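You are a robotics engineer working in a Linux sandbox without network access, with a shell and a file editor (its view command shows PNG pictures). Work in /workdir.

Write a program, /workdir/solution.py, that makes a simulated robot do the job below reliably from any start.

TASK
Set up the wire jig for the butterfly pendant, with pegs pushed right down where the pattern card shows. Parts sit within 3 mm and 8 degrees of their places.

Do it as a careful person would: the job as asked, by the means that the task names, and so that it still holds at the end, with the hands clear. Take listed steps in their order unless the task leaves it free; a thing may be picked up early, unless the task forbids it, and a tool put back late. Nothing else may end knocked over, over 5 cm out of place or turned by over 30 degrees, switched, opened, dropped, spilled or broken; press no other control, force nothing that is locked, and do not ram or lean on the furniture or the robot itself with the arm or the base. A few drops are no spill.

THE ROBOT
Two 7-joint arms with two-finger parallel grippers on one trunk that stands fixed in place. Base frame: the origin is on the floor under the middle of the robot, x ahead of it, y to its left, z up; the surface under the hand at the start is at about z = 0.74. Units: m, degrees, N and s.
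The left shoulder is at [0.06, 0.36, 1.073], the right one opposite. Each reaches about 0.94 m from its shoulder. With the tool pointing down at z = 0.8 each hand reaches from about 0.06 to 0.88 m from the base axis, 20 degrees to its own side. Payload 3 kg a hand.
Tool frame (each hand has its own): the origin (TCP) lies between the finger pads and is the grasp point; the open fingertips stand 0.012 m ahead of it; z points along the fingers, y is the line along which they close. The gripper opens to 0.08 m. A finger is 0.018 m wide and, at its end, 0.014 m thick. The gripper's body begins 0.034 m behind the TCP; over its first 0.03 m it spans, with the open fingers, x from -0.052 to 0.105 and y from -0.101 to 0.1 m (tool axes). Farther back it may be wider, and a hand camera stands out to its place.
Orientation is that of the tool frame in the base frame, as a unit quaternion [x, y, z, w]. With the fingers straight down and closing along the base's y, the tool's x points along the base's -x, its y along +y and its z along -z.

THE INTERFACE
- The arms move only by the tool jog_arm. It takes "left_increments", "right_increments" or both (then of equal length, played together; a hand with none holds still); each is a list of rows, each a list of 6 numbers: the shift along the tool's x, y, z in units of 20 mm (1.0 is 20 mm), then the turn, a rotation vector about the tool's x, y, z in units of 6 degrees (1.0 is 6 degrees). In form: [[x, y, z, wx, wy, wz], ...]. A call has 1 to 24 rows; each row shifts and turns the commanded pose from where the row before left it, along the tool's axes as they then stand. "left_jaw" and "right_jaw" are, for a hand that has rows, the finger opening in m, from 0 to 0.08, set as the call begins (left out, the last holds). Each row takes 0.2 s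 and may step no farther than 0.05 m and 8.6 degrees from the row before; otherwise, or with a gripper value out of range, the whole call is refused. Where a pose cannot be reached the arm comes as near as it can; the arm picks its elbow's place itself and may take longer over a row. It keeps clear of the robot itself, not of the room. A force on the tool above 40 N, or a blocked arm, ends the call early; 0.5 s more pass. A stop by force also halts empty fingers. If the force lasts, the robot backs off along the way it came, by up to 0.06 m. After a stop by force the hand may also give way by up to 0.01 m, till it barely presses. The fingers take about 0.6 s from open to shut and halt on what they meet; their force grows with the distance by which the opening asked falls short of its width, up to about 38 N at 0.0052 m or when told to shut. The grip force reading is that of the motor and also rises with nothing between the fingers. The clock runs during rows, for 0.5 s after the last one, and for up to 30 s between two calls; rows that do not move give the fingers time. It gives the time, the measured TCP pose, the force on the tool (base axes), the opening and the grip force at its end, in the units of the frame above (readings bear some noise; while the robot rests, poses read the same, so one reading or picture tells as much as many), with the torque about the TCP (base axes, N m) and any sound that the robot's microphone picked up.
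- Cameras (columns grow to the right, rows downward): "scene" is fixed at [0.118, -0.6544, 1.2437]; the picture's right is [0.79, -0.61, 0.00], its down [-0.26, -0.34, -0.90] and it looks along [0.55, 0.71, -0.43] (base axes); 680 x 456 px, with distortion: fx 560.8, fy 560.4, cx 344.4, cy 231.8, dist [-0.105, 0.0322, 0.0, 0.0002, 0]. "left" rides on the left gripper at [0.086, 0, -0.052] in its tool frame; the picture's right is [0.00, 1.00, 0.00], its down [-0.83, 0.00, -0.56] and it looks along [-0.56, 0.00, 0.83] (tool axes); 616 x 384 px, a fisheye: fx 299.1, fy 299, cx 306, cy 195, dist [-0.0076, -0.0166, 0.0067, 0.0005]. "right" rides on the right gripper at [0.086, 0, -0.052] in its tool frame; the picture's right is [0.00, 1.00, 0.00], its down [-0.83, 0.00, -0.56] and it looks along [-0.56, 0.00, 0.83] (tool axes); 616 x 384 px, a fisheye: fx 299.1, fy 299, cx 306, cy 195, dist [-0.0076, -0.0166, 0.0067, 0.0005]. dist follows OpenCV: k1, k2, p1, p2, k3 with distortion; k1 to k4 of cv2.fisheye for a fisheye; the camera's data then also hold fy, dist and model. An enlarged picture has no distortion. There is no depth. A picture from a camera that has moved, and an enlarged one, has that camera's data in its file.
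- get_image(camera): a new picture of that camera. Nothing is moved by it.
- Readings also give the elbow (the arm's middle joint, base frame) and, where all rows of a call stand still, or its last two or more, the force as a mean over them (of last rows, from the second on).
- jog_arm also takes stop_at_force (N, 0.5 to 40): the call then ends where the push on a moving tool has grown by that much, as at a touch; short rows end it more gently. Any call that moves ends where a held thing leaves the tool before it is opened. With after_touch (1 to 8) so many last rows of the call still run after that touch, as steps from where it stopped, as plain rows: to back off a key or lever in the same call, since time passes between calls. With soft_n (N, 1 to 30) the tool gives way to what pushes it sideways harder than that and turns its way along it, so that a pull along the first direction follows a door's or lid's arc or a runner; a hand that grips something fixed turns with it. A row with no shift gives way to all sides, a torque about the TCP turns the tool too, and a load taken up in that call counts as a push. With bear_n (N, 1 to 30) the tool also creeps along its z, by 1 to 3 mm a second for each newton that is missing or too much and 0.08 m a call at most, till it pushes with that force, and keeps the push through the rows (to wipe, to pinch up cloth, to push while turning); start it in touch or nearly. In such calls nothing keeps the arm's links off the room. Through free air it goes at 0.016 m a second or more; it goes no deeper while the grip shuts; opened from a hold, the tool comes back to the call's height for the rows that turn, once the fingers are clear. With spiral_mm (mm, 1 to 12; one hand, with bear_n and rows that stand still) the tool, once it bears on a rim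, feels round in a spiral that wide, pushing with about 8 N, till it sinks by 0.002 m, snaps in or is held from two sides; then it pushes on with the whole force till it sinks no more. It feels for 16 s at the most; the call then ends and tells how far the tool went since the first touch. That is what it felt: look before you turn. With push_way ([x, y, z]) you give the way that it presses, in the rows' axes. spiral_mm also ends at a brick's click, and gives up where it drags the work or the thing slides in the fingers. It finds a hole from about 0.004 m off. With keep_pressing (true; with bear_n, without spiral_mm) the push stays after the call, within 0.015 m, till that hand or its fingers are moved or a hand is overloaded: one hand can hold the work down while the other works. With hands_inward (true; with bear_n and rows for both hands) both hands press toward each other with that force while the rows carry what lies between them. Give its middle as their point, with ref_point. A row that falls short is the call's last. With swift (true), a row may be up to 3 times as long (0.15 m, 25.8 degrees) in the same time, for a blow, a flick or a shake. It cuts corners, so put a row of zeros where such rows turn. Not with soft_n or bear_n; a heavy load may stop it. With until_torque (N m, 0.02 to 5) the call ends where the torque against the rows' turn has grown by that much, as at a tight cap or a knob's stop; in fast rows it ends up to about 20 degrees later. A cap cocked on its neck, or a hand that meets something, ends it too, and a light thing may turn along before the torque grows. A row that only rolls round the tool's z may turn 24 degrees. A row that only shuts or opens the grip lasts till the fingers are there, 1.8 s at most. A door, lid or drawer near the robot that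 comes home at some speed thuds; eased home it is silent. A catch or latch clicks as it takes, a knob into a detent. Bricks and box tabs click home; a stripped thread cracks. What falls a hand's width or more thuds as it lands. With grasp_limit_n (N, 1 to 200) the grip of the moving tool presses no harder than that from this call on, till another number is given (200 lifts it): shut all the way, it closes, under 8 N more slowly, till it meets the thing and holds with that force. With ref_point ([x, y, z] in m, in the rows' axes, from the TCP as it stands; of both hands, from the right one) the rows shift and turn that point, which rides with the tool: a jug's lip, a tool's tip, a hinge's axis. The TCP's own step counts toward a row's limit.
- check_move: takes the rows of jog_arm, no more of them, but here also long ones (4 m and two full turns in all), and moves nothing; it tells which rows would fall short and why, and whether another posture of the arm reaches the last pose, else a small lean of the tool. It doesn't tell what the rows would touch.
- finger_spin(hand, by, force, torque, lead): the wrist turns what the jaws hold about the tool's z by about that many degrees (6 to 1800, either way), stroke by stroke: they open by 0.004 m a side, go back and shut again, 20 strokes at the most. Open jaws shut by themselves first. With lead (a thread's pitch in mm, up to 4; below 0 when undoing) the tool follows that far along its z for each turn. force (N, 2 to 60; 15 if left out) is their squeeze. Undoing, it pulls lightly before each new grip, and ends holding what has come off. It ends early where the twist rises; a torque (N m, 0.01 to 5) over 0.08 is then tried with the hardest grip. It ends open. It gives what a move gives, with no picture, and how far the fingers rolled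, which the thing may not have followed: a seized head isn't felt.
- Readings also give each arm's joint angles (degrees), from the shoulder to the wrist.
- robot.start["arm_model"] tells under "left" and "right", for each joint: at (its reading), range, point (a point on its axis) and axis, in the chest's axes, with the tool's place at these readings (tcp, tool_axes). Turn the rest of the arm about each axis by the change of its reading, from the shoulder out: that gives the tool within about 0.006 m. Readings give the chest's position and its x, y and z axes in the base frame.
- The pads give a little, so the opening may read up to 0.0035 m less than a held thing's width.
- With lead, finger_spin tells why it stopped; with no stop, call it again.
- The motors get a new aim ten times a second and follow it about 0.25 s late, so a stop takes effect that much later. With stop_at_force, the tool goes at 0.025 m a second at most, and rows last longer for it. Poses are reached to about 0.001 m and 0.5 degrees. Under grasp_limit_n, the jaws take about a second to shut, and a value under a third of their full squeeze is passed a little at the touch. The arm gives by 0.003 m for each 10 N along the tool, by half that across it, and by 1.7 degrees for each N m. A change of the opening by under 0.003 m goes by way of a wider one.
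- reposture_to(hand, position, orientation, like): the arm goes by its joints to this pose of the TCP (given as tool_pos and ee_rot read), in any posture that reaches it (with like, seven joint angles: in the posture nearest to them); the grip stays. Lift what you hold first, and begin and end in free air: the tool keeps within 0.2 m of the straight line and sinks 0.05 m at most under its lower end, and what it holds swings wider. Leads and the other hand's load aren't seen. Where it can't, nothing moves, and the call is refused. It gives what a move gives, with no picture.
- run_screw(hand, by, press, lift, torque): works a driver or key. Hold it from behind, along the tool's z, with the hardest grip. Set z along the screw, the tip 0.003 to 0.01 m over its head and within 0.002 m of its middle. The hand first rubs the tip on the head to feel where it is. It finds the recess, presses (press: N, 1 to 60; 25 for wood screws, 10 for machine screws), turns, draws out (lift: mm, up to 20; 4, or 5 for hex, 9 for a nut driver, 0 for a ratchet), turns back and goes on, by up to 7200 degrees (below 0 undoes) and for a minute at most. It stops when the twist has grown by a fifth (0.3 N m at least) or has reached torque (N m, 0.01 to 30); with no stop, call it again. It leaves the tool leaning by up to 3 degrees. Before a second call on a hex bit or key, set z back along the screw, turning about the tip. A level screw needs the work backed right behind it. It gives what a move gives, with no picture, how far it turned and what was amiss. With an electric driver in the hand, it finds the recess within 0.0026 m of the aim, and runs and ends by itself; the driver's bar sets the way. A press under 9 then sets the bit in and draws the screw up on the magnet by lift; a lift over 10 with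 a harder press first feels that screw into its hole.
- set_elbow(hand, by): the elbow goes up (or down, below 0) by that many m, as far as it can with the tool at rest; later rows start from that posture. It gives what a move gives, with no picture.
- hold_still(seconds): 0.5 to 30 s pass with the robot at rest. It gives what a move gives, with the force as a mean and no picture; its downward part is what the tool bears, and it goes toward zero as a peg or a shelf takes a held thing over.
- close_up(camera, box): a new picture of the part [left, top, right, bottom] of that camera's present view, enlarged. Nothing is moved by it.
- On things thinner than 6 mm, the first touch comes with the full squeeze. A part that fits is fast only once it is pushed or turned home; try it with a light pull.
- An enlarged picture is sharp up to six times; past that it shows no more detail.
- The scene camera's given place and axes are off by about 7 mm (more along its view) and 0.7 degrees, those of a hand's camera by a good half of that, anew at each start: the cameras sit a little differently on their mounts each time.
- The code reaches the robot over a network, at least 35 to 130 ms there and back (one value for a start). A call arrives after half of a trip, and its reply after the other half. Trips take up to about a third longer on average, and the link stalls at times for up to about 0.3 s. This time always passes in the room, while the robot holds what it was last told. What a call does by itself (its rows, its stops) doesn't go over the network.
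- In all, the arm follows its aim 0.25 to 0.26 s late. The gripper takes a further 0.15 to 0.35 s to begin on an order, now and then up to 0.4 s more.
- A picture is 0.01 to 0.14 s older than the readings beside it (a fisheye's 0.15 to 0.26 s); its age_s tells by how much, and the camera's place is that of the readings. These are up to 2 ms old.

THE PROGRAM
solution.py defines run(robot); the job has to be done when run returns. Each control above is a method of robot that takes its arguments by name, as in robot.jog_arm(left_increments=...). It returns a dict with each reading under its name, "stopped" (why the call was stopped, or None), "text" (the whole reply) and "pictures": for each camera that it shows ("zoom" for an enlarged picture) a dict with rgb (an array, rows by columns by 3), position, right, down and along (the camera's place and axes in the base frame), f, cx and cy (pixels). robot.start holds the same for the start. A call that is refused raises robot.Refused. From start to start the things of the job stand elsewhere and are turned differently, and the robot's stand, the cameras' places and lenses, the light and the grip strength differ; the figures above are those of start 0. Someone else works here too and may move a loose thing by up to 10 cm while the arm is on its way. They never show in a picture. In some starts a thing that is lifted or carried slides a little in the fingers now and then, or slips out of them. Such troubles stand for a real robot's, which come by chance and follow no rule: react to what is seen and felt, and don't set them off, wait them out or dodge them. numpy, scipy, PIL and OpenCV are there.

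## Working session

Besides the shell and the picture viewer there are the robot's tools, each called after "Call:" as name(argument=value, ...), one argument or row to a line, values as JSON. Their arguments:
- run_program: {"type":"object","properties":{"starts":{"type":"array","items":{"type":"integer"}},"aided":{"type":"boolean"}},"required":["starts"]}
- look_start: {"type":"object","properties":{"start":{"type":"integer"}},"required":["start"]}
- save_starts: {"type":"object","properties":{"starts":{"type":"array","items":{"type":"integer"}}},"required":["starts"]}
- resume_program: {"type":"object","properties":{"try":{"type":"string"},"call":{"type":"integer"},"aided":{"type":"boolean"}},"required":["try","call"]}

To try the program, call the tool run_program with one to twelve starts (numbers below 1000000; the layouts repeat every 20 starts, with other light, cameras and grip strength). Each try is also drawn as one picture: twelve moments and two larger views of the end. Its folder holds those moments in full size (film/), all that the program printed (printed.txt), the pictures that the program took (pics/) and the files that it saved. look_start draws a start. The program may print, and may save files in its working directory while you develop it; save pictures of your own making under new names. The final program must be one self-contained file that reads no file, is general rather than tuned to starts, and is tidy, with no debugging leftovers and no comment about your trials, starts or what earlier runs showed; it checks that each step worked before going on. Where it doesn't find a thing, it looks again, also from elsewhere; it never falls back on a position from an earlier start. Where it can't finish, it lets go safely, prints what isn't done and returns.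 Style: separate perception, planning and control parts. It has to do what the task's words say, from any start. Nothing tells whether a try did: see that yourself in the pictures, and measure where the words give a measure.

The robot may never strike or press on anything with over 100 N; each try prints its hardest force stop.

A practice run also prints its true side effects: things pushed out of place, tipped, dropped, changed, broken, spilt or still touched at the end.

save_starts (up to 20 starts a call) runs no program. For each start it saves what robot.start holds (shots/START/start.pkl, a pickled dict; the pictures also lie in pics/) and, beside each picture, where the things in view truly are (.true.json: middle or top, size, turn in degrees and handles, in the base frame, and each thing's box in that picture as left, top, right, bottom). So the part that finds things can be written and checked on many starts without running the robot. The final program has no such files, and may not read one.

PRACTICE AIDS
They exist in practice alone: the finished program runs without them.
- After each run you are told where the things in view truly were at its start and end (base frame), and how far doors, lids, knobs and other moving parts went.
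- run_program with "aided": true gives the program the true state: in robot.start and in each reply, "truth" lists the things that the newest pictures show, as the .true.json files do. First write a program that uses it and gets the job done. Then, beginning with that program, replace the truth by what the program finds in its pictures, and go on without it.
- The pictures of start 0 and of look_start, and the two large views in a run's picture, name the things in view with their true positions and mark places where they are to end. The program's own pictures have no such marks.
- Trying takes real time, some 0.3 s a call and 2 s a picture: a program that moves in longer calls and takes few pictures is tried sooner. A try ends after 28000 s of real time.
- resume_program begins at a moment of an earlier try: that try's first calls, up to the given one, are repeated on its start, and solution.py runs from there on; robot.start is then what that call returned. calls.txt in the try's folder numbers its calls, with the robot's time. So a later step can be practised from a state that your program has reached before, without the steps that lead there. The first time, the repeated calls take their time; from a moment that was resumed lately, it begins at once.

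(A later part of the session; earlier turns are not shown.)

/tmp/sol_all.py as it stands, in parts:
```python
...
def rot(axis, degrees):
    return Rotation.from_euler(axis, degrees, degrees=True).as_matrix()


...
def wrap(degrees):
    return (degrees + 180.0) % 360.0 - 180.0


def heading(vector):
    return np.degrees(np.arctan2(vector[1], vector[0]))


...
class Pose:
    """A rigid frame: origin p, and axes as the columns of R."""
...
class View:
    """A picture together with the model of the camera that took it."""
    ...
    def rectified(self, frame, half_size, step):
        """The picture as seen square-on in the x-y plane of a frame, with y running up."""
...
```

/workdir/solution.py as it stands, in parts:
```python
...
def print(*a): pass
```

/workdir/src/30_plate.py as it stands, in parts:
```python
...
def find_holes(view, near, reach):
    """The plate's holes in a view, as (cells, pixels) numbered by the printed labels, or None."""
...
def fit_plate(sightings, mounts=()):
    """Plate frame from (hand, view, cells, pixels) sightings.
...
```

```bash
cd /workdir && cat src/60_plan.py src/70_control.py dev/rec.py dev/lib.py dev/m.py; cat dev/survey.txt | head -60
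```

```text
# ----------------------------------------------------------------------------
# Planning: reach, clearance, grasps
# ----------------------------------------------------------------------------

CAMERA_MOUNT = Pose(np.array([0.086, 0.0, -0.052]), rot("y", -34.3) @ rot("z", 90))


def tool_turn(yaw=0.0, lean=0.0, roll=0.0):
    """Tool axes, fingers down; with lean the fingertips point ahead and the camera dips."""
    return rot("z", yaw) @ rot("x", roll) @ rot("y", -lean) @ TOOL_DOWN


def viewing_pose(point, distance, turn, elevation=22.0):
    """Tool pose that has a point at this distance and this angle off the tool's axis in its camera."""
    ray = rot("y", -elevation) @ UP
    return Pose(point - turn @ (CAMERA_MOUNT.p + distance * ray), turn)


class Reach:
    """What one arm can reach, and paths that keep its last joint within its range."""

    def __init__(self, name, readings):
        self.side = SIDE[name]
        self.shoulder = np.add(readings["chest position"], readings["arm_model"][name]["point"][0])

    def bearing(self, point):
        return heading(point - self.shoulder)

    def split(self, pose):
        """A tool orientation as a tilt vector and a yaw that is unwrapped along the wrist's range."""
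        axis = np.cross(-UP, pose.R[:, 2])
        tilt = axis / max(np.linalg.norm(axis), 1e-9) * angle_between(-UP, pose.R[:, 2])
        level = Rotation.from_rotvec(-tilt, degrees=True).as_matrix() @ pose.R
        middle = self.bearing(pose.p - 0.207 * pose.R[:, 2]) - 45 * self.side
        twist = wrap(heading(-level[:, 0]) - middle)
        return tilt, middle + twist, twist

    def stretch(self, pose):
        """Distance from the shoulder to the wrist."""
        offset = pose.to_local(self.shoulder)
        return np.hypot(np.hypot(offset[0], offset[1]) - 0.088, offset[2] + 0.207)

    def strain(self, pose):
        """Zero for an easy pose, growing towards the limits, infinite beyond them."""
        stretch, twist = self.stretch(pose), abs(self.split(pose)[2])
        if not 0.26 < stretch < 0.712 or twist > 150:
            return np.inf
        return max(0, (stretch - 0.66) / 0.04) ** 2 + max(0, (0.33 - stretch) / 0.06) ** 2 + max(0, (twist - 110) / 40) ** 2

    def path(self, start, end, step):
        (tilt_a, yaw_a, _), (tilt_b, yaw_b, _) = self.split(start), self.split(end)
        turn = np.hypot(np.linalg.norm(tilt_b - tilt_a), yaw_b - yaw_a)
        count = int(max(1, np.ceil(np.linalg.norm(end.p - start.p) / step), np.ceil(turn / 6.5)))
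        for s in np.arange(1, count + 1) / count:
            tilt = Rotation.from_rotvec(tilt_a + s * (tilt_b - tilt_a), degrees=True).as_matrix()
            yield Pose(start.p + s * (end.p - start.p), tilt @ tool_turn(yaw_a + s * (yaw_b - yaw_a)))


# ----------------------------------------------------------------------------
# Control: one arm with its gripper and camera
# ----------------------------------------------------------------------------

class Setback(Exception):
    """A step did not work out; the job takes stock and tries again."""


class Arm:
    def __init__(self, robot, name, readings):
        self.robot, self.name, self.readings = robot, name, readings
        self.reach = Reach(name, readings)
        self.aim = self.pose
        self.correction = None

    @property
    def pose(self):
        turn = Rotation.from_quat(self.readings[f"{self.name}_ee_rot"]).as_matrix()
        return Pose(np.array(self.readings[f"{self.name}_tool_pos"], float), turn)

    @property
    def opening(self):
        return self.readings[f"{self.name}_grip_width"]

    @property
    def force(self):
        return np.array(self.readings[f"{self.name}_ft_force"], float)

    def jog(self, rows, jaw=None, **options):
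        """Play rows; returns why the robot stopped early, or None."""
        if jaw is not None:
            options[f"{self.name}_jaw"] = float(np.clip(jaw, 0.0, 0.08))
        for first in range(0, len(rows), 24):
            options[f"{self.name}_increments"] = np.asarray(rows[first:first + 24], float).tolist()
            reply = self.robot.jog_arm(**options)
            self.readings.update(reply)
            if reply["stopped"]:
                self.aim = self.pose
                return reply["stopped"]
        return None

    def move(self, *waypoints, step=0.04, rest=0, **options):
        """Go through the waypoints; returns why the robot stopped early, or None."""
        rows = []
        for waypoint in waypoints:
            for pose in self.reach.path(self.aim, waypoint, step):
                change = self.aim.inverse() @ pose
                rows.append(np.r_[change.p / 0.02, Rotation.from_matrix(change.R).as_rotvec(degrees=True) / 6])
                self.aim = pose
        stopped = self.jog(rows + [np.zeros(6)] * rest, **options)
        if len(rows) > 3 and np.linalg.norm(self.force) < 3:
            drift = self.aim.inverse() @ self.pose
            self.aim = self.aim @ Pose.from_vector(0.25 * np.r_[drift.p, Rotation.from_matrix(drift.R).as_rotvec()])
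        return stopped

    def picture(self):
        return View(self.robot.get_image(camera=self.name)["pictures"][self.name], self.correction)

    def close_up(self, box):
        reply = self.robot.close_up(camera=self.name, box=[int(round(v)) for v in box])
        return View(reply["pictures"]["zoom"], self.correction)


# ---- development recorder ----
import pickle as _pk
class Recorder:
    def __init__(s,robot):
        s._r=robot;s.start=robot.start;s.Refused=robot.Refused;s.n=0;s.state={};s.tag='';s.truth=robot.start.get('truth')
    def __getattr__(s,name):
        f=getattr(s._r,name)
        def call(**kw):
            rep=f(**kw)
            s.state.update({k:v for k,v in rep.items() if k.startswith(('left_','right_','time'))})
            if rep.get('pictures'):
                s.truth=rep.get('truth')
                pic=dict(list(rep['pictures'].values())[0]);pic.update(cam=kw['camera'],box=kw.get('box'),tag=s.tag,state=dict(s.state),truth=s.truth)
                _pk.dump(pic,open(f'p{s.n:03d}.pkl','wb'));s.n+=1
            return rep
        return call
import glob,pickle,numpy as np
np.set_printoptions(suppress=True,linewidth=200,precision=4)
def source(upto='99'):
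    return ''.join(open(f).read() for f in sorted(glob.glob('/workdir/src/[0-9]*.py')) if f.split('/')[-1][:2]<=upto)
open('/tmp/sol_all.py','w').write(source())
import sys;sys.path.insert(0,'/tmp')
from sol_all import *
def loadrun(n):
    return [pickle.load(open(f,'rb')) for f in sorted(glob.glob(f'/workdir/runs/{n}*/p[0-9]*.pkl'))]
import sys,cv2,numpy as np
# usage: m.py out cols size files...
out,cols,size=sys.argv[1],int(sys.argv[2]),int(sys.argv[3])
ims=[]
for f in sys.argv[4:]:
    im=cv2.imread(f);s=size/im.shape[1];im=cv2.resize(im,None,fx=s,fy=s,interpolation=cv2.INTER_AREA if s<1 else cv2.INTER_CUBIC)
    cv2.putText(im,f.split('/')[-1],(4,14),0,0.45,(0,255,255),1);ims.append(im)
rows=[]
for i in range(0,len(ims),cols):
    r=ims[i:i+cols];h=max(m.shape[0] for m in r);c=np.zeros((h,size*cols,3),np.uint8)
    for j,m in enumerate(r):c[:m.shape[0],j*size:j*size+m.shape[1]]=m[:,:size]
    rows.append(c)
cv2.imwrite(out,np.vstack(rows))
== 0 [0.5543, 0.2391, 1.0669] [0.6137, -0.2667, 1.0315] [-0.0001, 0.0001, 1.0729] [ 0.118  -0.6544  1.2437] [((456, 680, 3), 560.8, 'radial'), ((384, 616, 3), 299.1, 'fisheye'), ((384, 616, 3), 299.1, 'fisheye')]
    black jig peg [0.643, -0.332, 0.746]  120.0 90 [0.74, 0.753] 
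    black jig peg [0.716, 0.179, 0.746]  176.0 90 [0.739, 0.754] 
    black jig peg [0.726, -0.051, 0.746]  60.0 90 [0.74, 0.753] 
    black jig peg [0.736, 0.406, 0.746]  43.0 90 [0.74, 0.753] 
    blue jig peg [0.619, 0.388, 0.749]  179.0 90 [0.738, 0.76] 
    blue jig peg [0.663, -0.183, 0.761]  87.0 0 [0.746, 0.776] 
    dark peg block [0.663, -0.183, 0.749] [0.144, 0.144, 0.018] -93.0 0 [0.74, 0.758] 
    gold jig peg [0.677, 0.326, 0.761]  89.0 0 [0.746, 0.776] 
    gold jig peg [0.733, -0.294, 0.755]  151.0 0 [0.74, 0.77] 
    green jig peg [0.617, -0.133, 0.761]  87.0 0 [0.746, 0.776] 
    green jig peg [0.627, 0.231, 0.761]  89.0 0 [0.746, 0.776] 
    green jig peg [0.675, 0.23, 0.761]  89.0 0 [0.746, 0.776] 
    red jig peg [0.661, -0.231, 0.761]  87.0 0 [0.746, 0.776] 
    red jig peg [0.665, -0.135, 0.761]  87.0 0 [0.746, 0.776] 
    red jig peg [0.676, 0.278, 0.761]  89.0 0 [0.746, 0.776] 
    wire jig plate [0.583, 0.028, 0.748] [0.2, 0.164, 0.016] -79.0 0 [0.74, 0.756] 
== 1 [0.4805, 0.0677, 1.0071] [0.5228, -0.4148, 1.01] [0.0001, 0.0, 1.073] [ 0.3422 -0.347   1.7114] [((456, 680, 3), 398.5, 'radial'), ((384, 616, 3), 299.1, 'fisheye'), ((384, 616, 3), 299.1, 'fisheye')]
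    black jig peg [0.637, -0.431, 0.746]  -17.0 90 [0.74, 0.753] 
    black jig peg [0.719, -0.182, 0.746]  94.0 90 [0.738, 0.755] 
    black jig peg [0.736, 0.253, 0.761]  89.0 0 [0.746, 0.776] 
    black jig peg [0.747, 0.016, 0.746]  -155.0 90 [0.74, 0.753] 
    blue jig peg [0.64, 0.254, 0.761]  89.0 0 [0.746, 0.776] 
    blue jig peg [0.656, -0.292, 0.761]  92.0 0 [0.746, 0.776] 
    dark peg block [0.656, -0.292, 0.749] [0.144, 0.144, 0.018] -88.0 0 [0.74, 0.758] 
    gold jig peg [0.688, 0.253, 0.761]  89.0 0 [0.746, 0.776] 
    gold jig peg [0.705, -0.338, 0.761]  92.0 0 [0.746, 0.776] 
    green jig peg [0.606, -0.245, 0.761]  92.0 0 [0.746, 0.776] 
    green jig peg [0.639, 0.158, 0.761]  89.0 0 [0.746, 0.776] 
    green jig peg [0.687, 0.157, 0.761]  89.0 0 [0.746, 0.776] 
    red jig peg [0.622, -0.181, 0.755]  -176.0 0 [0.74, 0.77] 
    red jig peg [0.657, -0.34, 0.761]  92.0 0 [0.746, 0.776] 
    red jig peg [0.687, 0.205, 0.761]  89.0 0 [0.746, 0.776] 
    wire jig plate [0.587, -0.024, 0.748] [0.2, 0.164, 0.016] 57.0 0 [0.74, 0.756] 
== 2 [0.4899, 0.1786, 1.0563] [0.5325, -0.3021, 1.0569] [-0.0, 0.0002, 1.073] [0.0726 0.6038 1.4112] [((456, 680, 3), 560.8, 'radial'), ((384, 616, 3), 299.1, 'fisheye'), ((384, 616, 3), 299.1, 'fisheye')]
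    black jig peg [0.688, -0.312, 0.746]  -121.0 90 [0.74, 0.753] 
    black jig peg [0.698, 0.22, 0.761]  82.0 0 [0.746, 0.776] 
    black jig peg [0.718, -0.142, 0.761]  90.0 0 [0.746, 0.776] 
    black jig peg [0.72, 0.385, 0.746]  -121.0 90 [0.74, 0.753] 
    blue jig peg [0.67, -0.19, 0.761]  90.0 0 [0.746, 0.776] 
    blue jig peg [0.731, 0.454, 0.755]  -141.0 0 [0.74, 0.77] 
    dark peg block [0.67, -0.19, 0.749] [0.144, 0.144, 0.018] -90.0 0 [0.74, 0.758] 
    gold jig peg [0.663, 0.321, 0.761]  82.0 0 [0.746, 0.776] 
    gold jig peg [0.75, -0.299, 0.755]  56.0 0 [0.74, 0.77] 
    green jig peg [0.603, 0.233, 0.761]  82.0 0 [0.746, 0.776] 
    green jig peg [0.622, -0.142, 0.761]  90.0 0 [0.746, 0.776] 
    green jig peg [0.65, 0.226, 0.761]  82.0 0 [0.746, 0.776] 
    red jig peg [0.657, 0.274, 0.761]  82.0 0 [0.746, 0.776] 
    red jig peg [0.67, -0.238, 0.761]  90.0 0 [0.746, 0.776] 
    red jig peg [0.67, -0.142, 0.761]  90.0 0 [0.746, 0.776] 
    wire jig plate [0.641, 0.046, 0.748] [0.2, 0.164, 0.016] 57.0 0 [0.74, 0.756] 
== 3 [0.5565, 0.1333, 0.9998] [0.5298, -0.2408, 1.0128] [0.0002, -0.0002, 1.0729] [ 0.2704 -0.7686  1.1508] [((456, 680, 3), 560.8, 'radial'), ((384, 616, 3), 299.1, 'fisheye'), ((384, 616, 3), 299.1, 'fisheye')]
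    black jig peg [0.516, -0.186, 0.746]  -91.0 90 [0.74, 0.753] 
    black jig peg [0.675, 0.149, 0.746]  160.0 90 [0.74, 0.753] 
    black jig peg [0.691, -0.072, 0.746]  -84.0 90 [0.74, 0.753] 
    black jig peg [0.711, 0.381, 0.746]  178.0 90 [0.74, 0.753] 
    blue jig peg [0.523, 0.22, 0.755]  -83.0 0 [0.74, 0.77] 
    blue jig peg [0.67, -0.24, 0.761]  90.0 0 [0.746, 0.776] 
    gold jig peg [0.771, -0.282, 0.752]  -90.0 90 [0.736, 0.769] 
    gold jig peg [0.812, 0.251, 0.755]  45.0 0 [0.74, 0.77] 
```

```bash
cd /workdir; tail -60 solution.py; ls runs/008_start0 runs/008_start0/pics; cat shots/0/pics/*scene.true.json | head -80
```

```text
            for pose in self.reach.path(self.aim, waypoint, step):
                change = self.aim.inverse() @ pose
                rows.append(np.r_[change.p / 0.02, Rotation.from_matrix(change.R).as_rotvec(degrees=True) / 6])
                self.aim = pose
        stopped = self.jog(rows + [np.zeros(6)] * rest, **options)
        if len(rows) > 3 and np.linalg.norm(self.force) < 3:
            drift = self.aim.inverse() @ self.pose
            self.aim = self.aim @ Pose.from_vector(0.25 * np.r_[drift.p, Rotation.from_matrix(drift.R).as_rotvec()])
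        return stopped

    def picture(self):
        return View(self.robot.get_image(camera=self.name)["pictures"][self.name], self.correction)

    def close_up(self, box):
        reply = self.robot.close_up(camera=self.name, box=[int(round(v)) for v in box])
        return View(reply["pictures"]["zoom"], self.correction)


# ---- development recorder ----
import pickle as _pk
class Recorder:
    def __init__(s,robot):
        s._r=robot;s.start=robot.start;s.Refused=robot.Refused;s.n=0;s.state={};s.tag='';s.truth=robot.start.get('truth')
    def __getattr__(s,name):
        f=getattr(s._r,name)
        def call(**kw):
            rep=f(**kw)
            s.state.update({k:v for k,v in rep.items() if k.startswith(('left_','right_','time'))})
            if rep.get('pictures'):
                s.truth=rep.get('truth')
                pic=dict(list(rep['pictures'].values())[0]);pic.update(cam=kw['camera'],box=kw.get('box'),tag=s.tag,state=dict(s.state),truth=s.truth)
                _pk.dump(pic,open(f'p{s.n:03d}.pkl','wb'));s.n+=1
            return rep
        return call
def run(robot):
    robot=Recorder(robot);rd=dict(robot.start)
    arms={h:Arm(robot,h,rd) for h in SIDE}
    park=lambda h:Pose(np.array([0.45,0.42*SIDE[h],1.02]),TOOL_DOWN)
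    for h in arms: arms[h].move(park(h))
    c=np.array([t for t in robot.start['truth'] if 'plate' in t['name']][0]['centre'])+[0,0,0.008]
    pegs=[t for t in robot.start['truth'] if 'jig peg' in t['name']]
    for h,a in arms.items():
        sg=SIDE[h]
        for x,y in((0.5,0.42),(0.72,0.42),(0.72,0.13),(0.5,0.13)):
            print(a.move(Pose(np.array([x,y*sg,1.0]),tool_turn(0,-12)),rest=2),a.pose.p-a.aim.p)
            robot.tag='survey';v=a.picture()
            if x>0.6:
              for t in pegs:
                q=np.array(t['centre'])
                if 'green' not in t['name'] and q[1]*sg>0 and (abs(q[1])>0.275)==(y>0.3):
                    uv=np.clip(v.project(q),50,v.size-50);robot.tag=('peg',t);a.close_up([*(uv-50),*(uv+50)])
        print(a.move(Pose(np.array([0.52,0.05*sg,1.03]),tool_turn(0,35)),rest=2))
        robot.tag='card';a.picture()
        b=a.reach.bearing(c)
        for yaw,lean,d in((b,-10,.25),(b+70*sg,0,.2),(b,18,.18),(b-70*sg,0,.2)):
            pose=viewing_pose(c,d,tool_turn(yaw,lean))
            print(a.reach.strain(pose),a.reach.stretch(pose),a.reach.split(pose)[2],a.move(pose,rest=2),a.pose.p-pose.p,rd[h+'_joint angles'])
            robot.tag='cal';a.close_up([146,0,466,300])
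        a.move(a.aim.shifted(UP*.08),park(h))
def print(*a): pass
runs/008_start0:
calls.txt
film
film.png
p000.pkl
p001.pkl
p002.pkl
p003.pkl
p004.pkl
p005.pkl
p006.pkl
p007.pkl
p008.pkl
p009.pkl
p010.pkl
p011.pkl
p012.pkl
p013.pkl
p014.pkl
p015.pkl
p016.pkl
p017.pkl
p018.pkl
p019.pkl
p020.pkl
p021.pkl
p022.pkl
p023.pkl
p024.pkl
p025.pkl
p026.pkl
p027.pkl
p028.pkl
pics
printed.txt
solution.py

runs/008_start0/pics:
000_left.json
000_left.png
000_right.json
000_right.png
000_scene.json
000_scene.png
004_left.json
004_left.png
007_left.json
007_left.png
008_zoom.json
008_zoom.png
009_zoom.json
009_zoom.png
010_zoom.json
010_zoom.png
011_zoom.json
011_zoom.png
013_left.json
013_left.png
014_zoom.json
014_zoom.png
017_left.json
017_left.png
019_left.json
019_left.png
022_zoom.json
022_zoom.png
024_zoom.json
024_zoom.png
027_zoom.json
027_zoom.png
029_zoom.json
029_zoom.png
033_right.json
033_right.png
035_right.json
035_right.png
036_zoom.json
036_zoom.png
037_zoom.json
037_zoom.png
040_right.json
040_right.png
041_zoom.json
041_zoom.png
042_zoom.json
042_zoom.png
043_zoom.json
043_zoom.png
044_zoom.json
044_zoom.png
046_right.json
046_right.png
049_right.json
049_right.png
051_zoom.json
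051_zoom.png
054_zoom.json
054_zoom.png
056_zoom.json
056_zoom.png
059_zoom.json
059_zoom.png
{"time_s": 0.0, "things": [{"name": "wire jig plate", "centre": [0.583, 0.028, 0.748], "size": [0.2, 0.164, 0.016], "yaw": -79.0, "tilt": 0, "foot_top_z": [0.74, 0.756], "box": [241, 245, 392, 330]}, {"name": "blue jig peg", "centre": [0.619, 0.388, 0.749], "size": [0.019, 0.019, 0.03], "yaw": 179.0, "tilt": 90, "foot_top_z": [0.738, 0.76], "box": [231, 203, 242, 214]}, {"name": "gold jig peg", "centre": [0.677, 0.326, 0.761], "size": [0.024, 0.024, 0.03], "yaw": 89.0, "tilt": 0, "foot_top_z": [0.746, 0.776], "box": [269, 199, 280, 210]}, {"name": "red jig peg", "centre": [0.676, 0.278, 0.761], "size": [0.016, 0.016, 0.03], "yaw": 89.0, "tilt": 0, "foot_top_z": [0.746, 0.776], "box": [282, 207, 290, 217]}, {"name": "black jig peg", "centre": [0.736, 0.406, 0.746], "size": [0.013, 0.013, 0.03], "yaw": 43.0, "tilt": 90, "foot_top_z": [0.74, 0.753], "box": [272, 193, 285, 199]}, {"name": "black jig peg", "centre": [0.716, 0.179, 0.746], "size": [0.013, 0.013, 0.03], "yaw": 176.0, "tilt": 90, "foot_top_z": [0.739, 0.754], "box": [324, 229, 335, 238]}, {"name": "black jig peg", "centre": [0.643, -0.332, 0.746], "size": [0.013, 0.013, 0.03], "yaw": 120.0, "tilt": 90, "foot_top_z": [0.74, 0.753], "box": [501, 372, 513, 390]}, {"name": "red jig peg", "centre": [0.665, -0.135, 0.761], "size": [0.016, 0.016, 0.03], "yaw": 87.0, "tilt": 0, "foot_top_z": [0.746, 0.776], "box": [412, 292, 423, 307]}, {"name": "blue jig peg", "centre": [0.663, -0.183, 0.761], "size": [0.019, 0.019, 0.03], "yaw": 87.0, "tilt": 0, "foot_top_z": [0.746, 0.776], "box": [432, 306, 446, 323]}, {"name": "red jig peg", "centre": [0.661, -0.231, 0.761], "size": [0.016, 0.016, 0.03], "yaw": 87.0, "tilt": 0, "foot_top_z":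 [0.746, 0.776], "box": [455, 321, 467, 337]}, {"name": "black jig peg", "centre": [0.726, -0.051, 0.746], "size": [0.013, 0.013, 0.03], "yaw": 60.0, "tilt": 90, "foot_top_z": [0.74, 0.753], "box": [401, 273, 418, 281]}, {"name": "gold jig peg", "centre": [0.733, -0.294, 0.755], "size": [0.024, 0.024, 0.03], "yaw": 151.0, "tilt": 0, "foot_top_z": [0.74, 0.77], "box": [518, 326, 535, 347]}, {"name": "green jig peg", "centre": [0.617, -0.133, 0.761], "size": [0.017, 0.017, 0.03], "yaw": 87.0, "tilt": 0, "foot_top_z": [0.746, 0.776], "box": [388, 301, 400, 317]}, {"name": "dark peg block", "centre": [0.663, -0.183, 0.749], "size": [0.144, 0.144, 0.018], "yaw": -93.0, "tilt": 0, "foot_top_z": [0.74, 0.758], "box": [371, 284, 505, 371]}, {"name": "green jig peg", "centre": [0.627, 0.231, 0.761], "size": [0.017, 0.017, 0.03], "yaw": 89.0, "tilt": 0, "foot_top_z": [0.746, 0.776], "box": [272, 220, 281, 231]}, {"name": "green jig peg", "centre": [0.675, 0.23, 0.761], "size": [0.017, 0.017, 0.03], "yaw": 89.0, "tilt": 0, "foot_top_z": [0.746, 0.776], "box": [293, 214, 302, 226]}]}
```

View /workdir/start0/pics/000_scene.png

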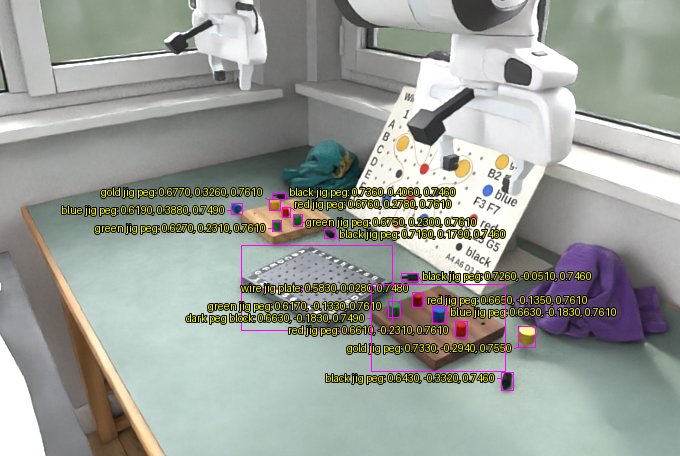

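```bash
cd /workdir/dev && cat > show.py <<'EOF'
from lib import *
import sys
def montage(ims,cols,size,out,labels=None):
    o=[]
    for k,im in enumerate(ims):
        im=np.ascontiguousarray(im)
        if im.ndim==2: im=np.dstack([im]*3)
        im=np.clip(im,0,255).astype(np.uint8)
        s=size/im.shape[1];im=cv2.resize(im,None,fx=s,fy=s,interpolation=cv2.INTER_AREA if s<1 else cv2.INTER_CUBIC)
        if labels: cv2.putText(im,str(labels[k]),(3,12),0,0.4,(255,255,0),1)
        o.append(im)
    rows=[]
    for i in range(0,len(o),cols):
        r=o[i:i+cols];h=max(m.shape[0] for m in r);c=np.zeros((h,size*cols,3),np.uint8)
        for j,m in enumerate(r):c[:m.shape[0],j*size:j*size+min(size,m.shape[1])]=m[:,:size]
        rows.append(c)
    cv2.imwrite(out,np.vstack(rows)[...,::-1])
def rn(s): return f'008_start{s}/' if s<10 else f'009_start{s}/'
def load(s): return [pickle.load(open(f,'rb')) for f in sorted(glob.glob(f'/workdir/runs/{rn(s)}p[0-9]*.pkl'))]
if __name__=='__main__':
    P=load(0)
    montage([p['rgb'] for p in P if p['tag'] in('survey','card')],3,616,'v1.png')
EOF
python show.py
```

```text
(no output)
```

View /workdir/dev/v1.png

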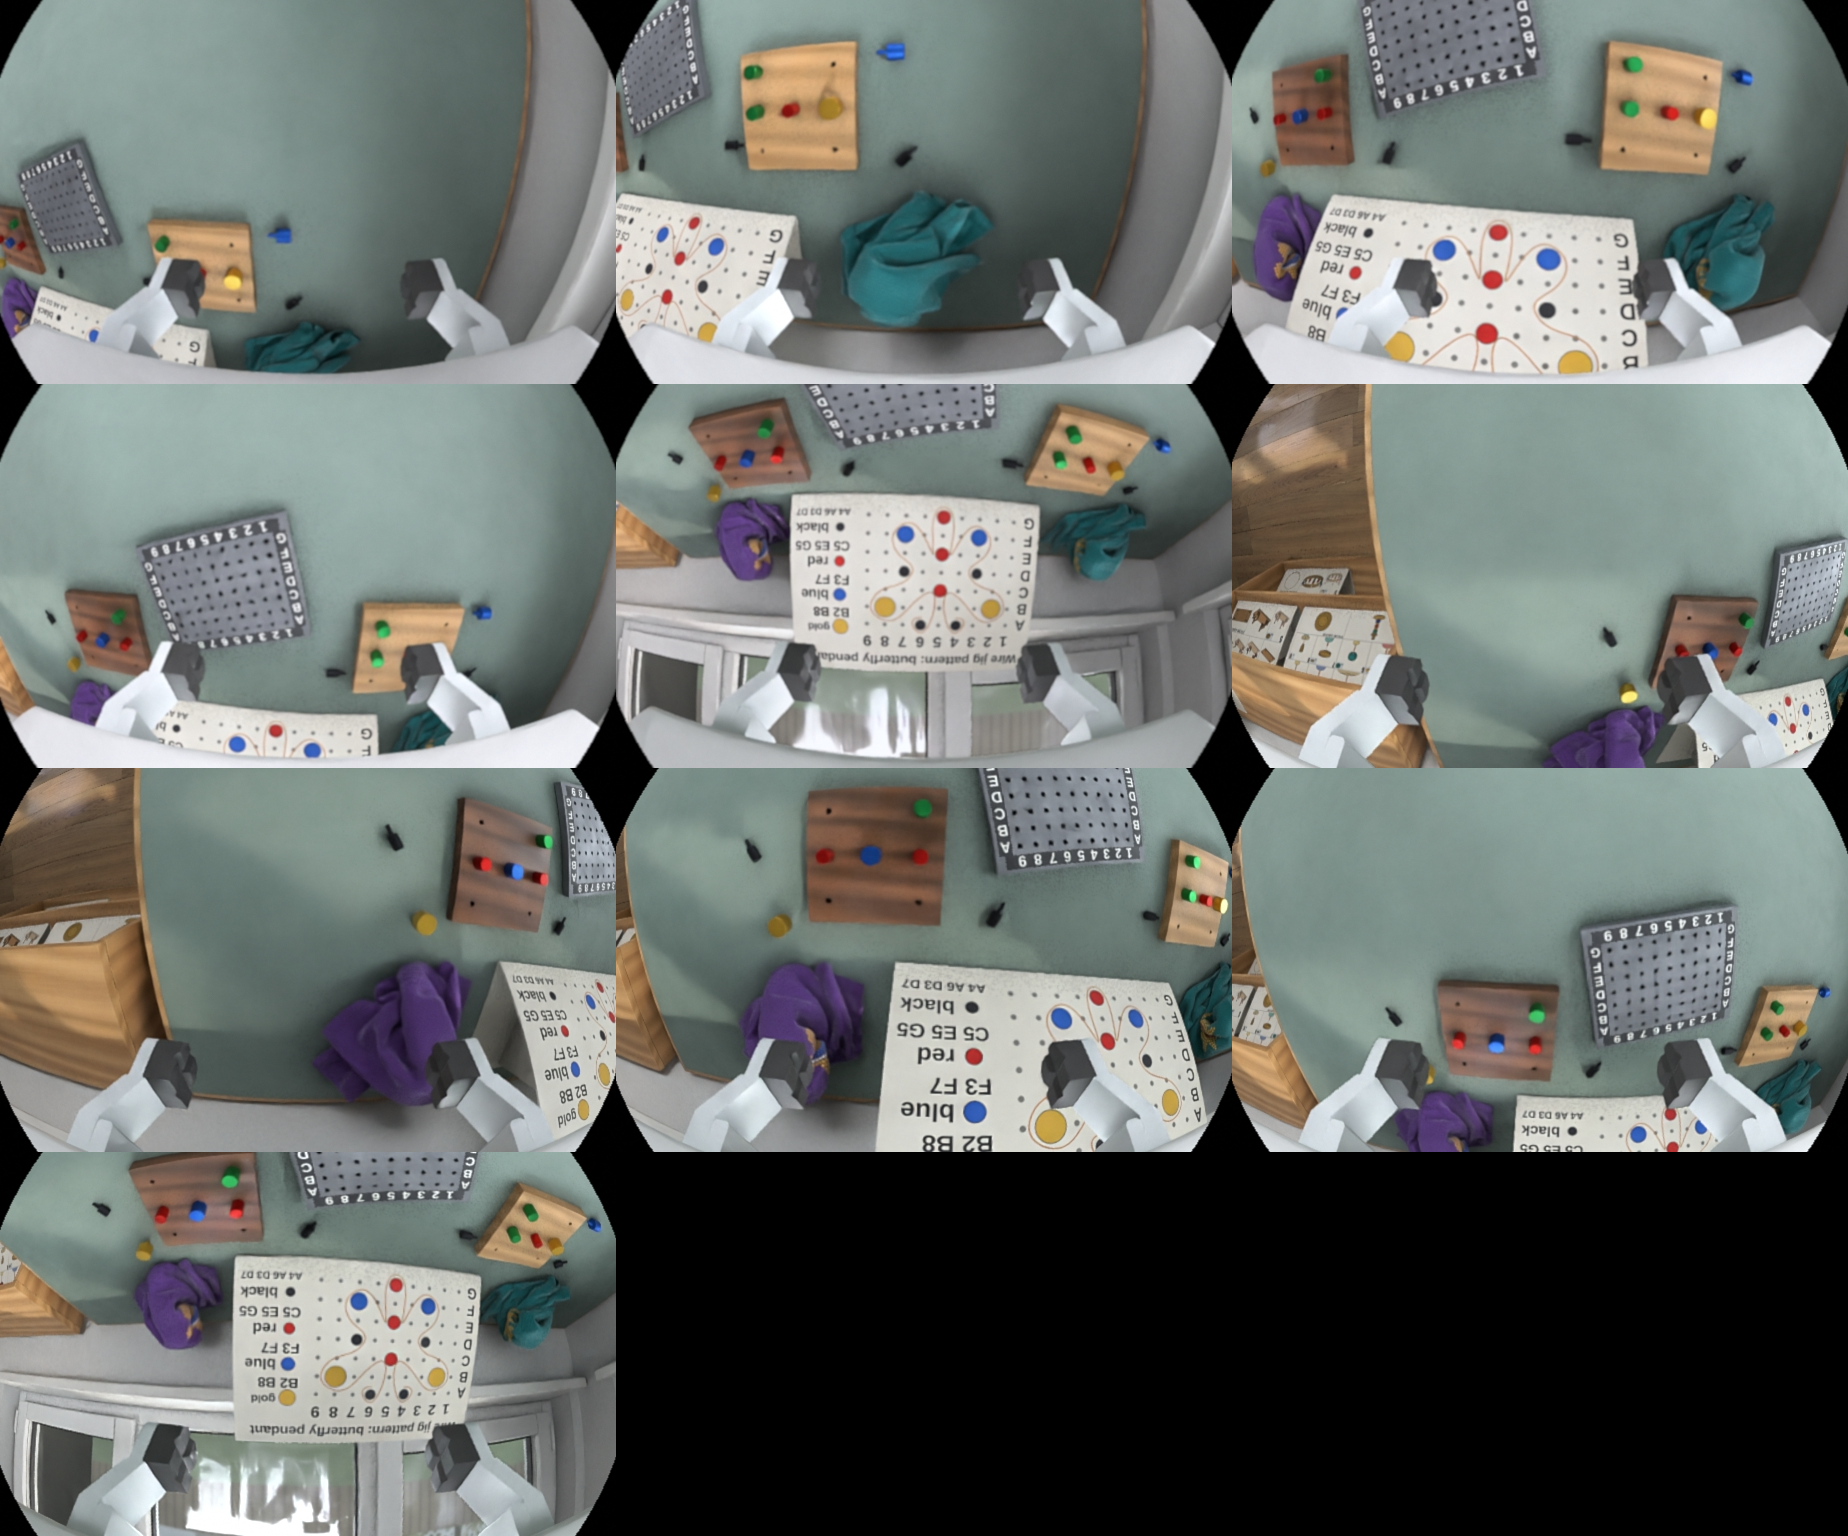

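```bash
cd /workdir/dev && python -c "
from show import *
ims=[]
for s in range(20):
    P=load(s); ims.append([p['rgb'][::-1,::-1] for p in P if p['tag']=='card'][s%2])
montage(ims,4,480,'v1.png',list(range(20)))
"
```

```text
(no output)
```

View /workdir/dev/v1.png

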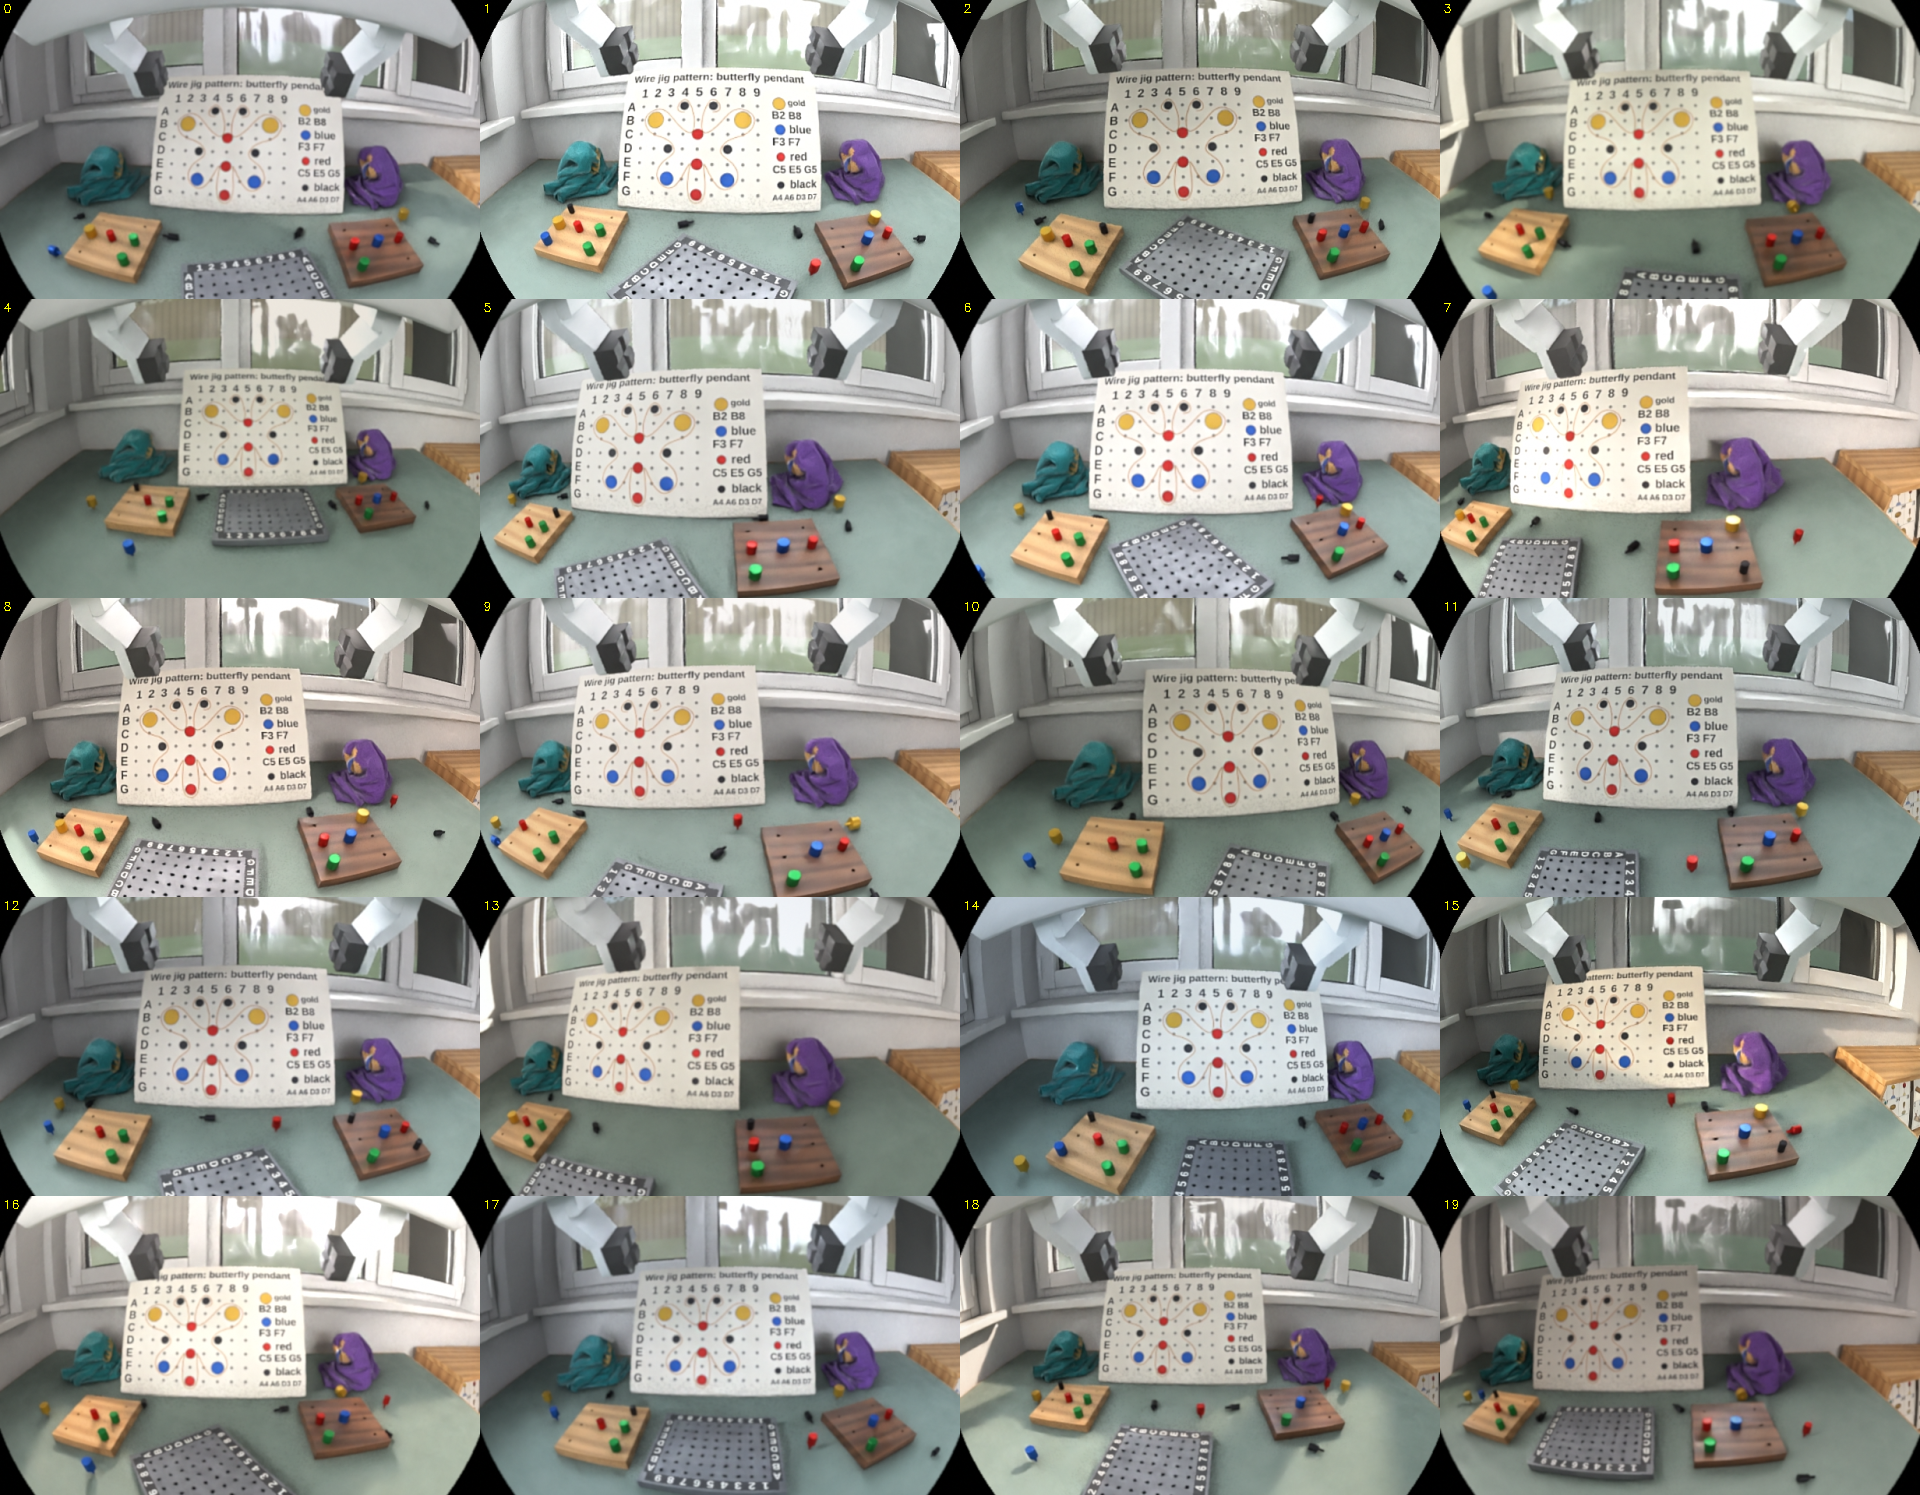

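```bash
cd /workdir/dev && cat > t_cal.py <<'EOF'
from show import *
import time
CAL={}
for s in range(20):
    P=load(s); sight=[]; t=time.time();info=[]
    for p in P:
        if p['tag']!='cal': continue
        tr=[t_ for t_ in p['truth'] if 'plate' in t_['name']]
        c=np.array(tr[0]['centre'])+[0,0,.008]
        v=View(p); h=find_holes(v,c,0.14)
        info.append(len(h[0]) if h else 0)
        if h: sight.append((p['cam'],v,*h))
    plate,cor,err=fit_plate(sight,('left','right'))
    CAL[s]=cor
    print(s,info,np.round((plate.p-c)*1e3,1),round(wrap(heading(plate.R[:,0])-tr[0]['yaw']),1),np.round(err,1),'%.1fs'%(time.time()-t))
    print('     ',*[np.round(np.r_[k.p*1e3,Rotation.from_matrix(k.R).as_rotvec(degrees=True)],2) for k in cor.values()])
pickle.dump({s:{h:(k.p,k.R) for h,k in c.items()} for s,c in CAL.items()},open('cal.pkl','wb'))
EOF
python t_cal.py
```

```text
0 [63, 63, 63, 63, 63, 63, 62, 63] [-0.2 -0.3 -0.9] -0.2 [0.3 0.6 0.3 0.3 0.2 0.3 0.2 0.5] 0.8s
      [ 1.94  3.74 -8.85 -0.46 -0.08 -0.25] [-1.76  3.76 10.16 -0.4  -0.15  0.01]
1 [63, 63, 63, 63, 63, 63, 63, 63] [-0.3  0.1  0.1] 0.0 [0.2 0.6 0.3 0.4 0.1 0.6 0.2 0.9] 0.8s
      [-2.07 -1.72  1.61  0.44 -0.28  0.23] [ 0.07 -1.55  3.62  0.09  0.04 -0.16]
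2 [63, 63, 63, 63, 63, 62, 63, 63] [-0.5  0.5  0.8] 0.4 [0.2 0.4 0.3 0.5 0.2 0.4 0.2 0.6] 0.8s
      [ 4.46 -2.58  0.78  0.35 -0.14  0.57] [-1.26 -1.04  4.66  0.27 -0.2   0.23]
3 [63, 63, 56, 60, 63, 63, 63, 63] [-0.  -0.2 -0.4] -0.0 [0.3 0.5 0.3 0.8 0.3 0.6 0.3 0.6] 0.8s
      [-0.1   4.25  0.66 -0.48 -0.01 -0.31] [-0.67 -0.96 -1.45  0.21 -0.14 -0.08]
4 [63, 63, 58, 62, 63, 62, 62, 63] [ 0.1  0.7 -1. ] -0.0 [0.4 0.8 0.4 0.3 0.4 0.5 0.5 0.5] 0.8s
      [ 4.57 -2.45 -9.43 -0.31 -0.75  0.13] [ 2.17 -0.6   6.92  0.26  0.04  0.06]
5 [63, 63, 63, 63, 63, 63, 63, 63] [ 0.1  0.9 -0.1] -0.3 [0.1 0.5 0.2 0.7 0.2 0.8 0.2 0.3] 0.8s
      [ 1.21  1.08 -3.01  0.07  0.39  0.11] [ 0.05  1.59  6.74  0.08 -0.07  0.42]
6 [63, 63, 63, 63, 63, 63, 63, 63] [-0.7  0.2  0.1] 0.1 [0.3 0.2 0.3 0.5 0.1 0.5 0.3 0.3] 0.7s
      [ 1.27 -0.47  1.11  0.02 -0.4   0.06] [-2.09  3.87  1.22 -0.16 -0.23 -0.08]
7 [63, 63, 63, 61, 63, 62, 62, 63] [0.5 0.7 0.1] 0.6 [0.1 0.4 0.3 0.5 0.2 0.5 0.2 0.4] 0.8s
      [-4.25  0.27 -1.01  0.17 -0.19  0.3 ] [-5.17  0.48  5.81  0.32  0.26  0.25]
8 [63, 63, 63, 63, 63, 63, 63, 63] [-0.5  0.  -0.2] -0.3 [0.2 0.2 0.2 0.4 0.2 0.6 0.3 0.2] 0.8s
      [ 3.43  0.74  5.2  -0.03  0.26  0.16] [ 2.5  -0.76  0.19  0.23  0.17 -0.27]
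9 [63, 63, 63, 63, 63, 63, 63, 63] [-0.3  0.6 -0.4] -0.7 [0.1 0.4 0.3 0.4 0.3 0.8 0.5 0.4] 0.8s
      [-1.03 -1.23  0.22 -0.77 -0.25  0.28] [ 1.93 -0.33  6.78  0.28 -0.54  0.84]
10 [63, 63, 63, 63, 63, 63, 63, 63] [ 0.1  0.8 -0.3] -0.2 [0.2 0.4 0.4 0.5 0.2 0.4 0.2 0.6] 0.8s
      [ 3.71  4.2   3.68  0.19 -0.23  0.19] [-1.56  1.84  5.73  0.08  0.11  0.18]
11 [63, 63, 62, 63, 63, 63, 63, 63] [ 0.3 -0.6 -0.5] -0.2 [0.3 0.6 0.2 0.4 0.2 0.9 0.1 0.6] 0.8s
      [ 2.47  1.67  3.02 -0.33  0.07 -0.01] [ 0.2  -4.6   1.03 -0.3  -0.17 -0.28]
12 [63, 63, 63, 63, 63, 63, 63, 63] [-0.1  0.6  0. ] -0.3 [0.2 0.2 0.3 0.5 0.2 0.2 0.3 0.3] 0.8s
      [ 1.7  -2.01  5.24 -0.24 -0.06 -0.16] [ 0.53  0.63 -2.59  0.2   0.19 -0.09]
13 [63, 63, 61, 63, 63, 63, 62, 63] [ 0.3  0.3 -0.3] -0.2 [0.2 0.4 0.2 0.3 0.2 0.4 0.3 0.1] 0.8s
      [ 2.85 -0.4  -0.5  -0.22 -0.52  0.03] [ 4.76 -1.89  5.26 -0.14  0.04  0.41]
14 [63, 63, 47, 56, 63, 62, 60, 63] [-0.5  0.8  0.3] 0.5 [0.2 0.3 0.4 0.7 0.2 0.5 0.2 0.2] 0.7s
      [ 0.05  5.96 -5.52  0.07  0.14 -0.  ] [-0.3   1.69  4.32  0.03 -0.05 -0.08]
15 [63, 63, 63, 63, 63, 63, 63, 63] [ 0.5 -0.1 -0.9] -1.1 [0.3 1.1 0.2 0.4 0.4 0.5 0.3 1. ] 0.8s
      [ 0.88  8.52  4.82 -0.85 -0.13  0.55] [-1.66  1.19 -0.37 -0.04 -1.26  0.46]
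16 [63, 63, 62, 63, 63, 60, 63, 63] [ 0.4 -0.3  0.1] 0.3 [0.2 0.5 0.4 0.4 0.2 0.4 0.2 0.4] 0.8s
      [ 0.41  1.54 -5.15  0.22 -0.13 -0.58] [-0.91  1.82 -2.4  -0.21  0.77 -0.23]
17 [63, 63, 59, 62, 63, 63, 63, 63] [0.3 0.7 0.3] -0.1 [0.1 0.7 0.5 0.4 0.3 0.7 0.3 0.4] 0.8s
      [ 3.23 -0.29  1.72  0.16  0.04 -0.43] [-0.78 -0.45  3.21 -0.25  0.92  0.32]
18 [63, 63, 63, 63, 63, 63, 63, 63] [ 0.2 -0.1 -0.1] 0.8 [0.1 0.6 0.5 0.4 0.8 0.5 0.7 1. ] 0.8s
      [-0.81  1.67  2.88 -0.45  0.83 -0.79] [-3.98 -0.25 -2.46  1.12  0.99 -0.54]
19 [63, 63, 63, 63, 63, 63, 63, 63] [ 0.2 -0.4 -0.1] 0.5 [0.3 0.5 0.6 0.4 0.1 0.2 0.3 0.5] 0.7s
      [ 0.01 -3.37  3.52  0.01  0.27  0.25] [-2.48  0.98  6.49 -0.12  0.51 -0.29]
```

```bash
cd /workdir/dev && cat >> show.py <<'EOF'
def cal(s): return {h:Pose(*k) for h,k in pickle.load(open('/workdir/dev/cal.pkl','rb'))[s].items()}
def views(s,tags):
    c=cal(s); out=[]
    for p in load(s):
        if (p['tag'] if isinstance(p['tag'],str) else p['tag'][0]) in tags:
            v=View(p,c[p['cam']]); v.rec=p; out.append(v)
    return out
def truth(s):
    out=[]
    for p in load(s):
        for t in p['truth']:
            if not any(t['name']==o['name'] and np.linalg.norm(np.subtract(t['centre'],o['centre']))<0.01 for o in out): out.append(t)
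    return out
EOF
python -c "
from show import *
ims=[];lab=[]
for s in (3,4,5,6,10,11,12,16,19):
    V=views(s,['survey'])
    parts=[]
    for v,(y0,y1) in zip((V[1],V[2],V[6],V[5]),((0.55,0.28),(0.28,0),(0,-0.28),(-0.28,-0.5))):
        im,_=v.rectified(Pose(np.array([0.79+(0.08 if s==4 else 0),(y0+y1)/2,0.745]),rot('z',-90)),((y0-y1)/2,0.13),0.0011); parts.append(im)
    ims.append(np.hstack(parts));lab.append(s)
montage(ims,2,960,'v1.png',lab)
"
```

```text
(no output)
```

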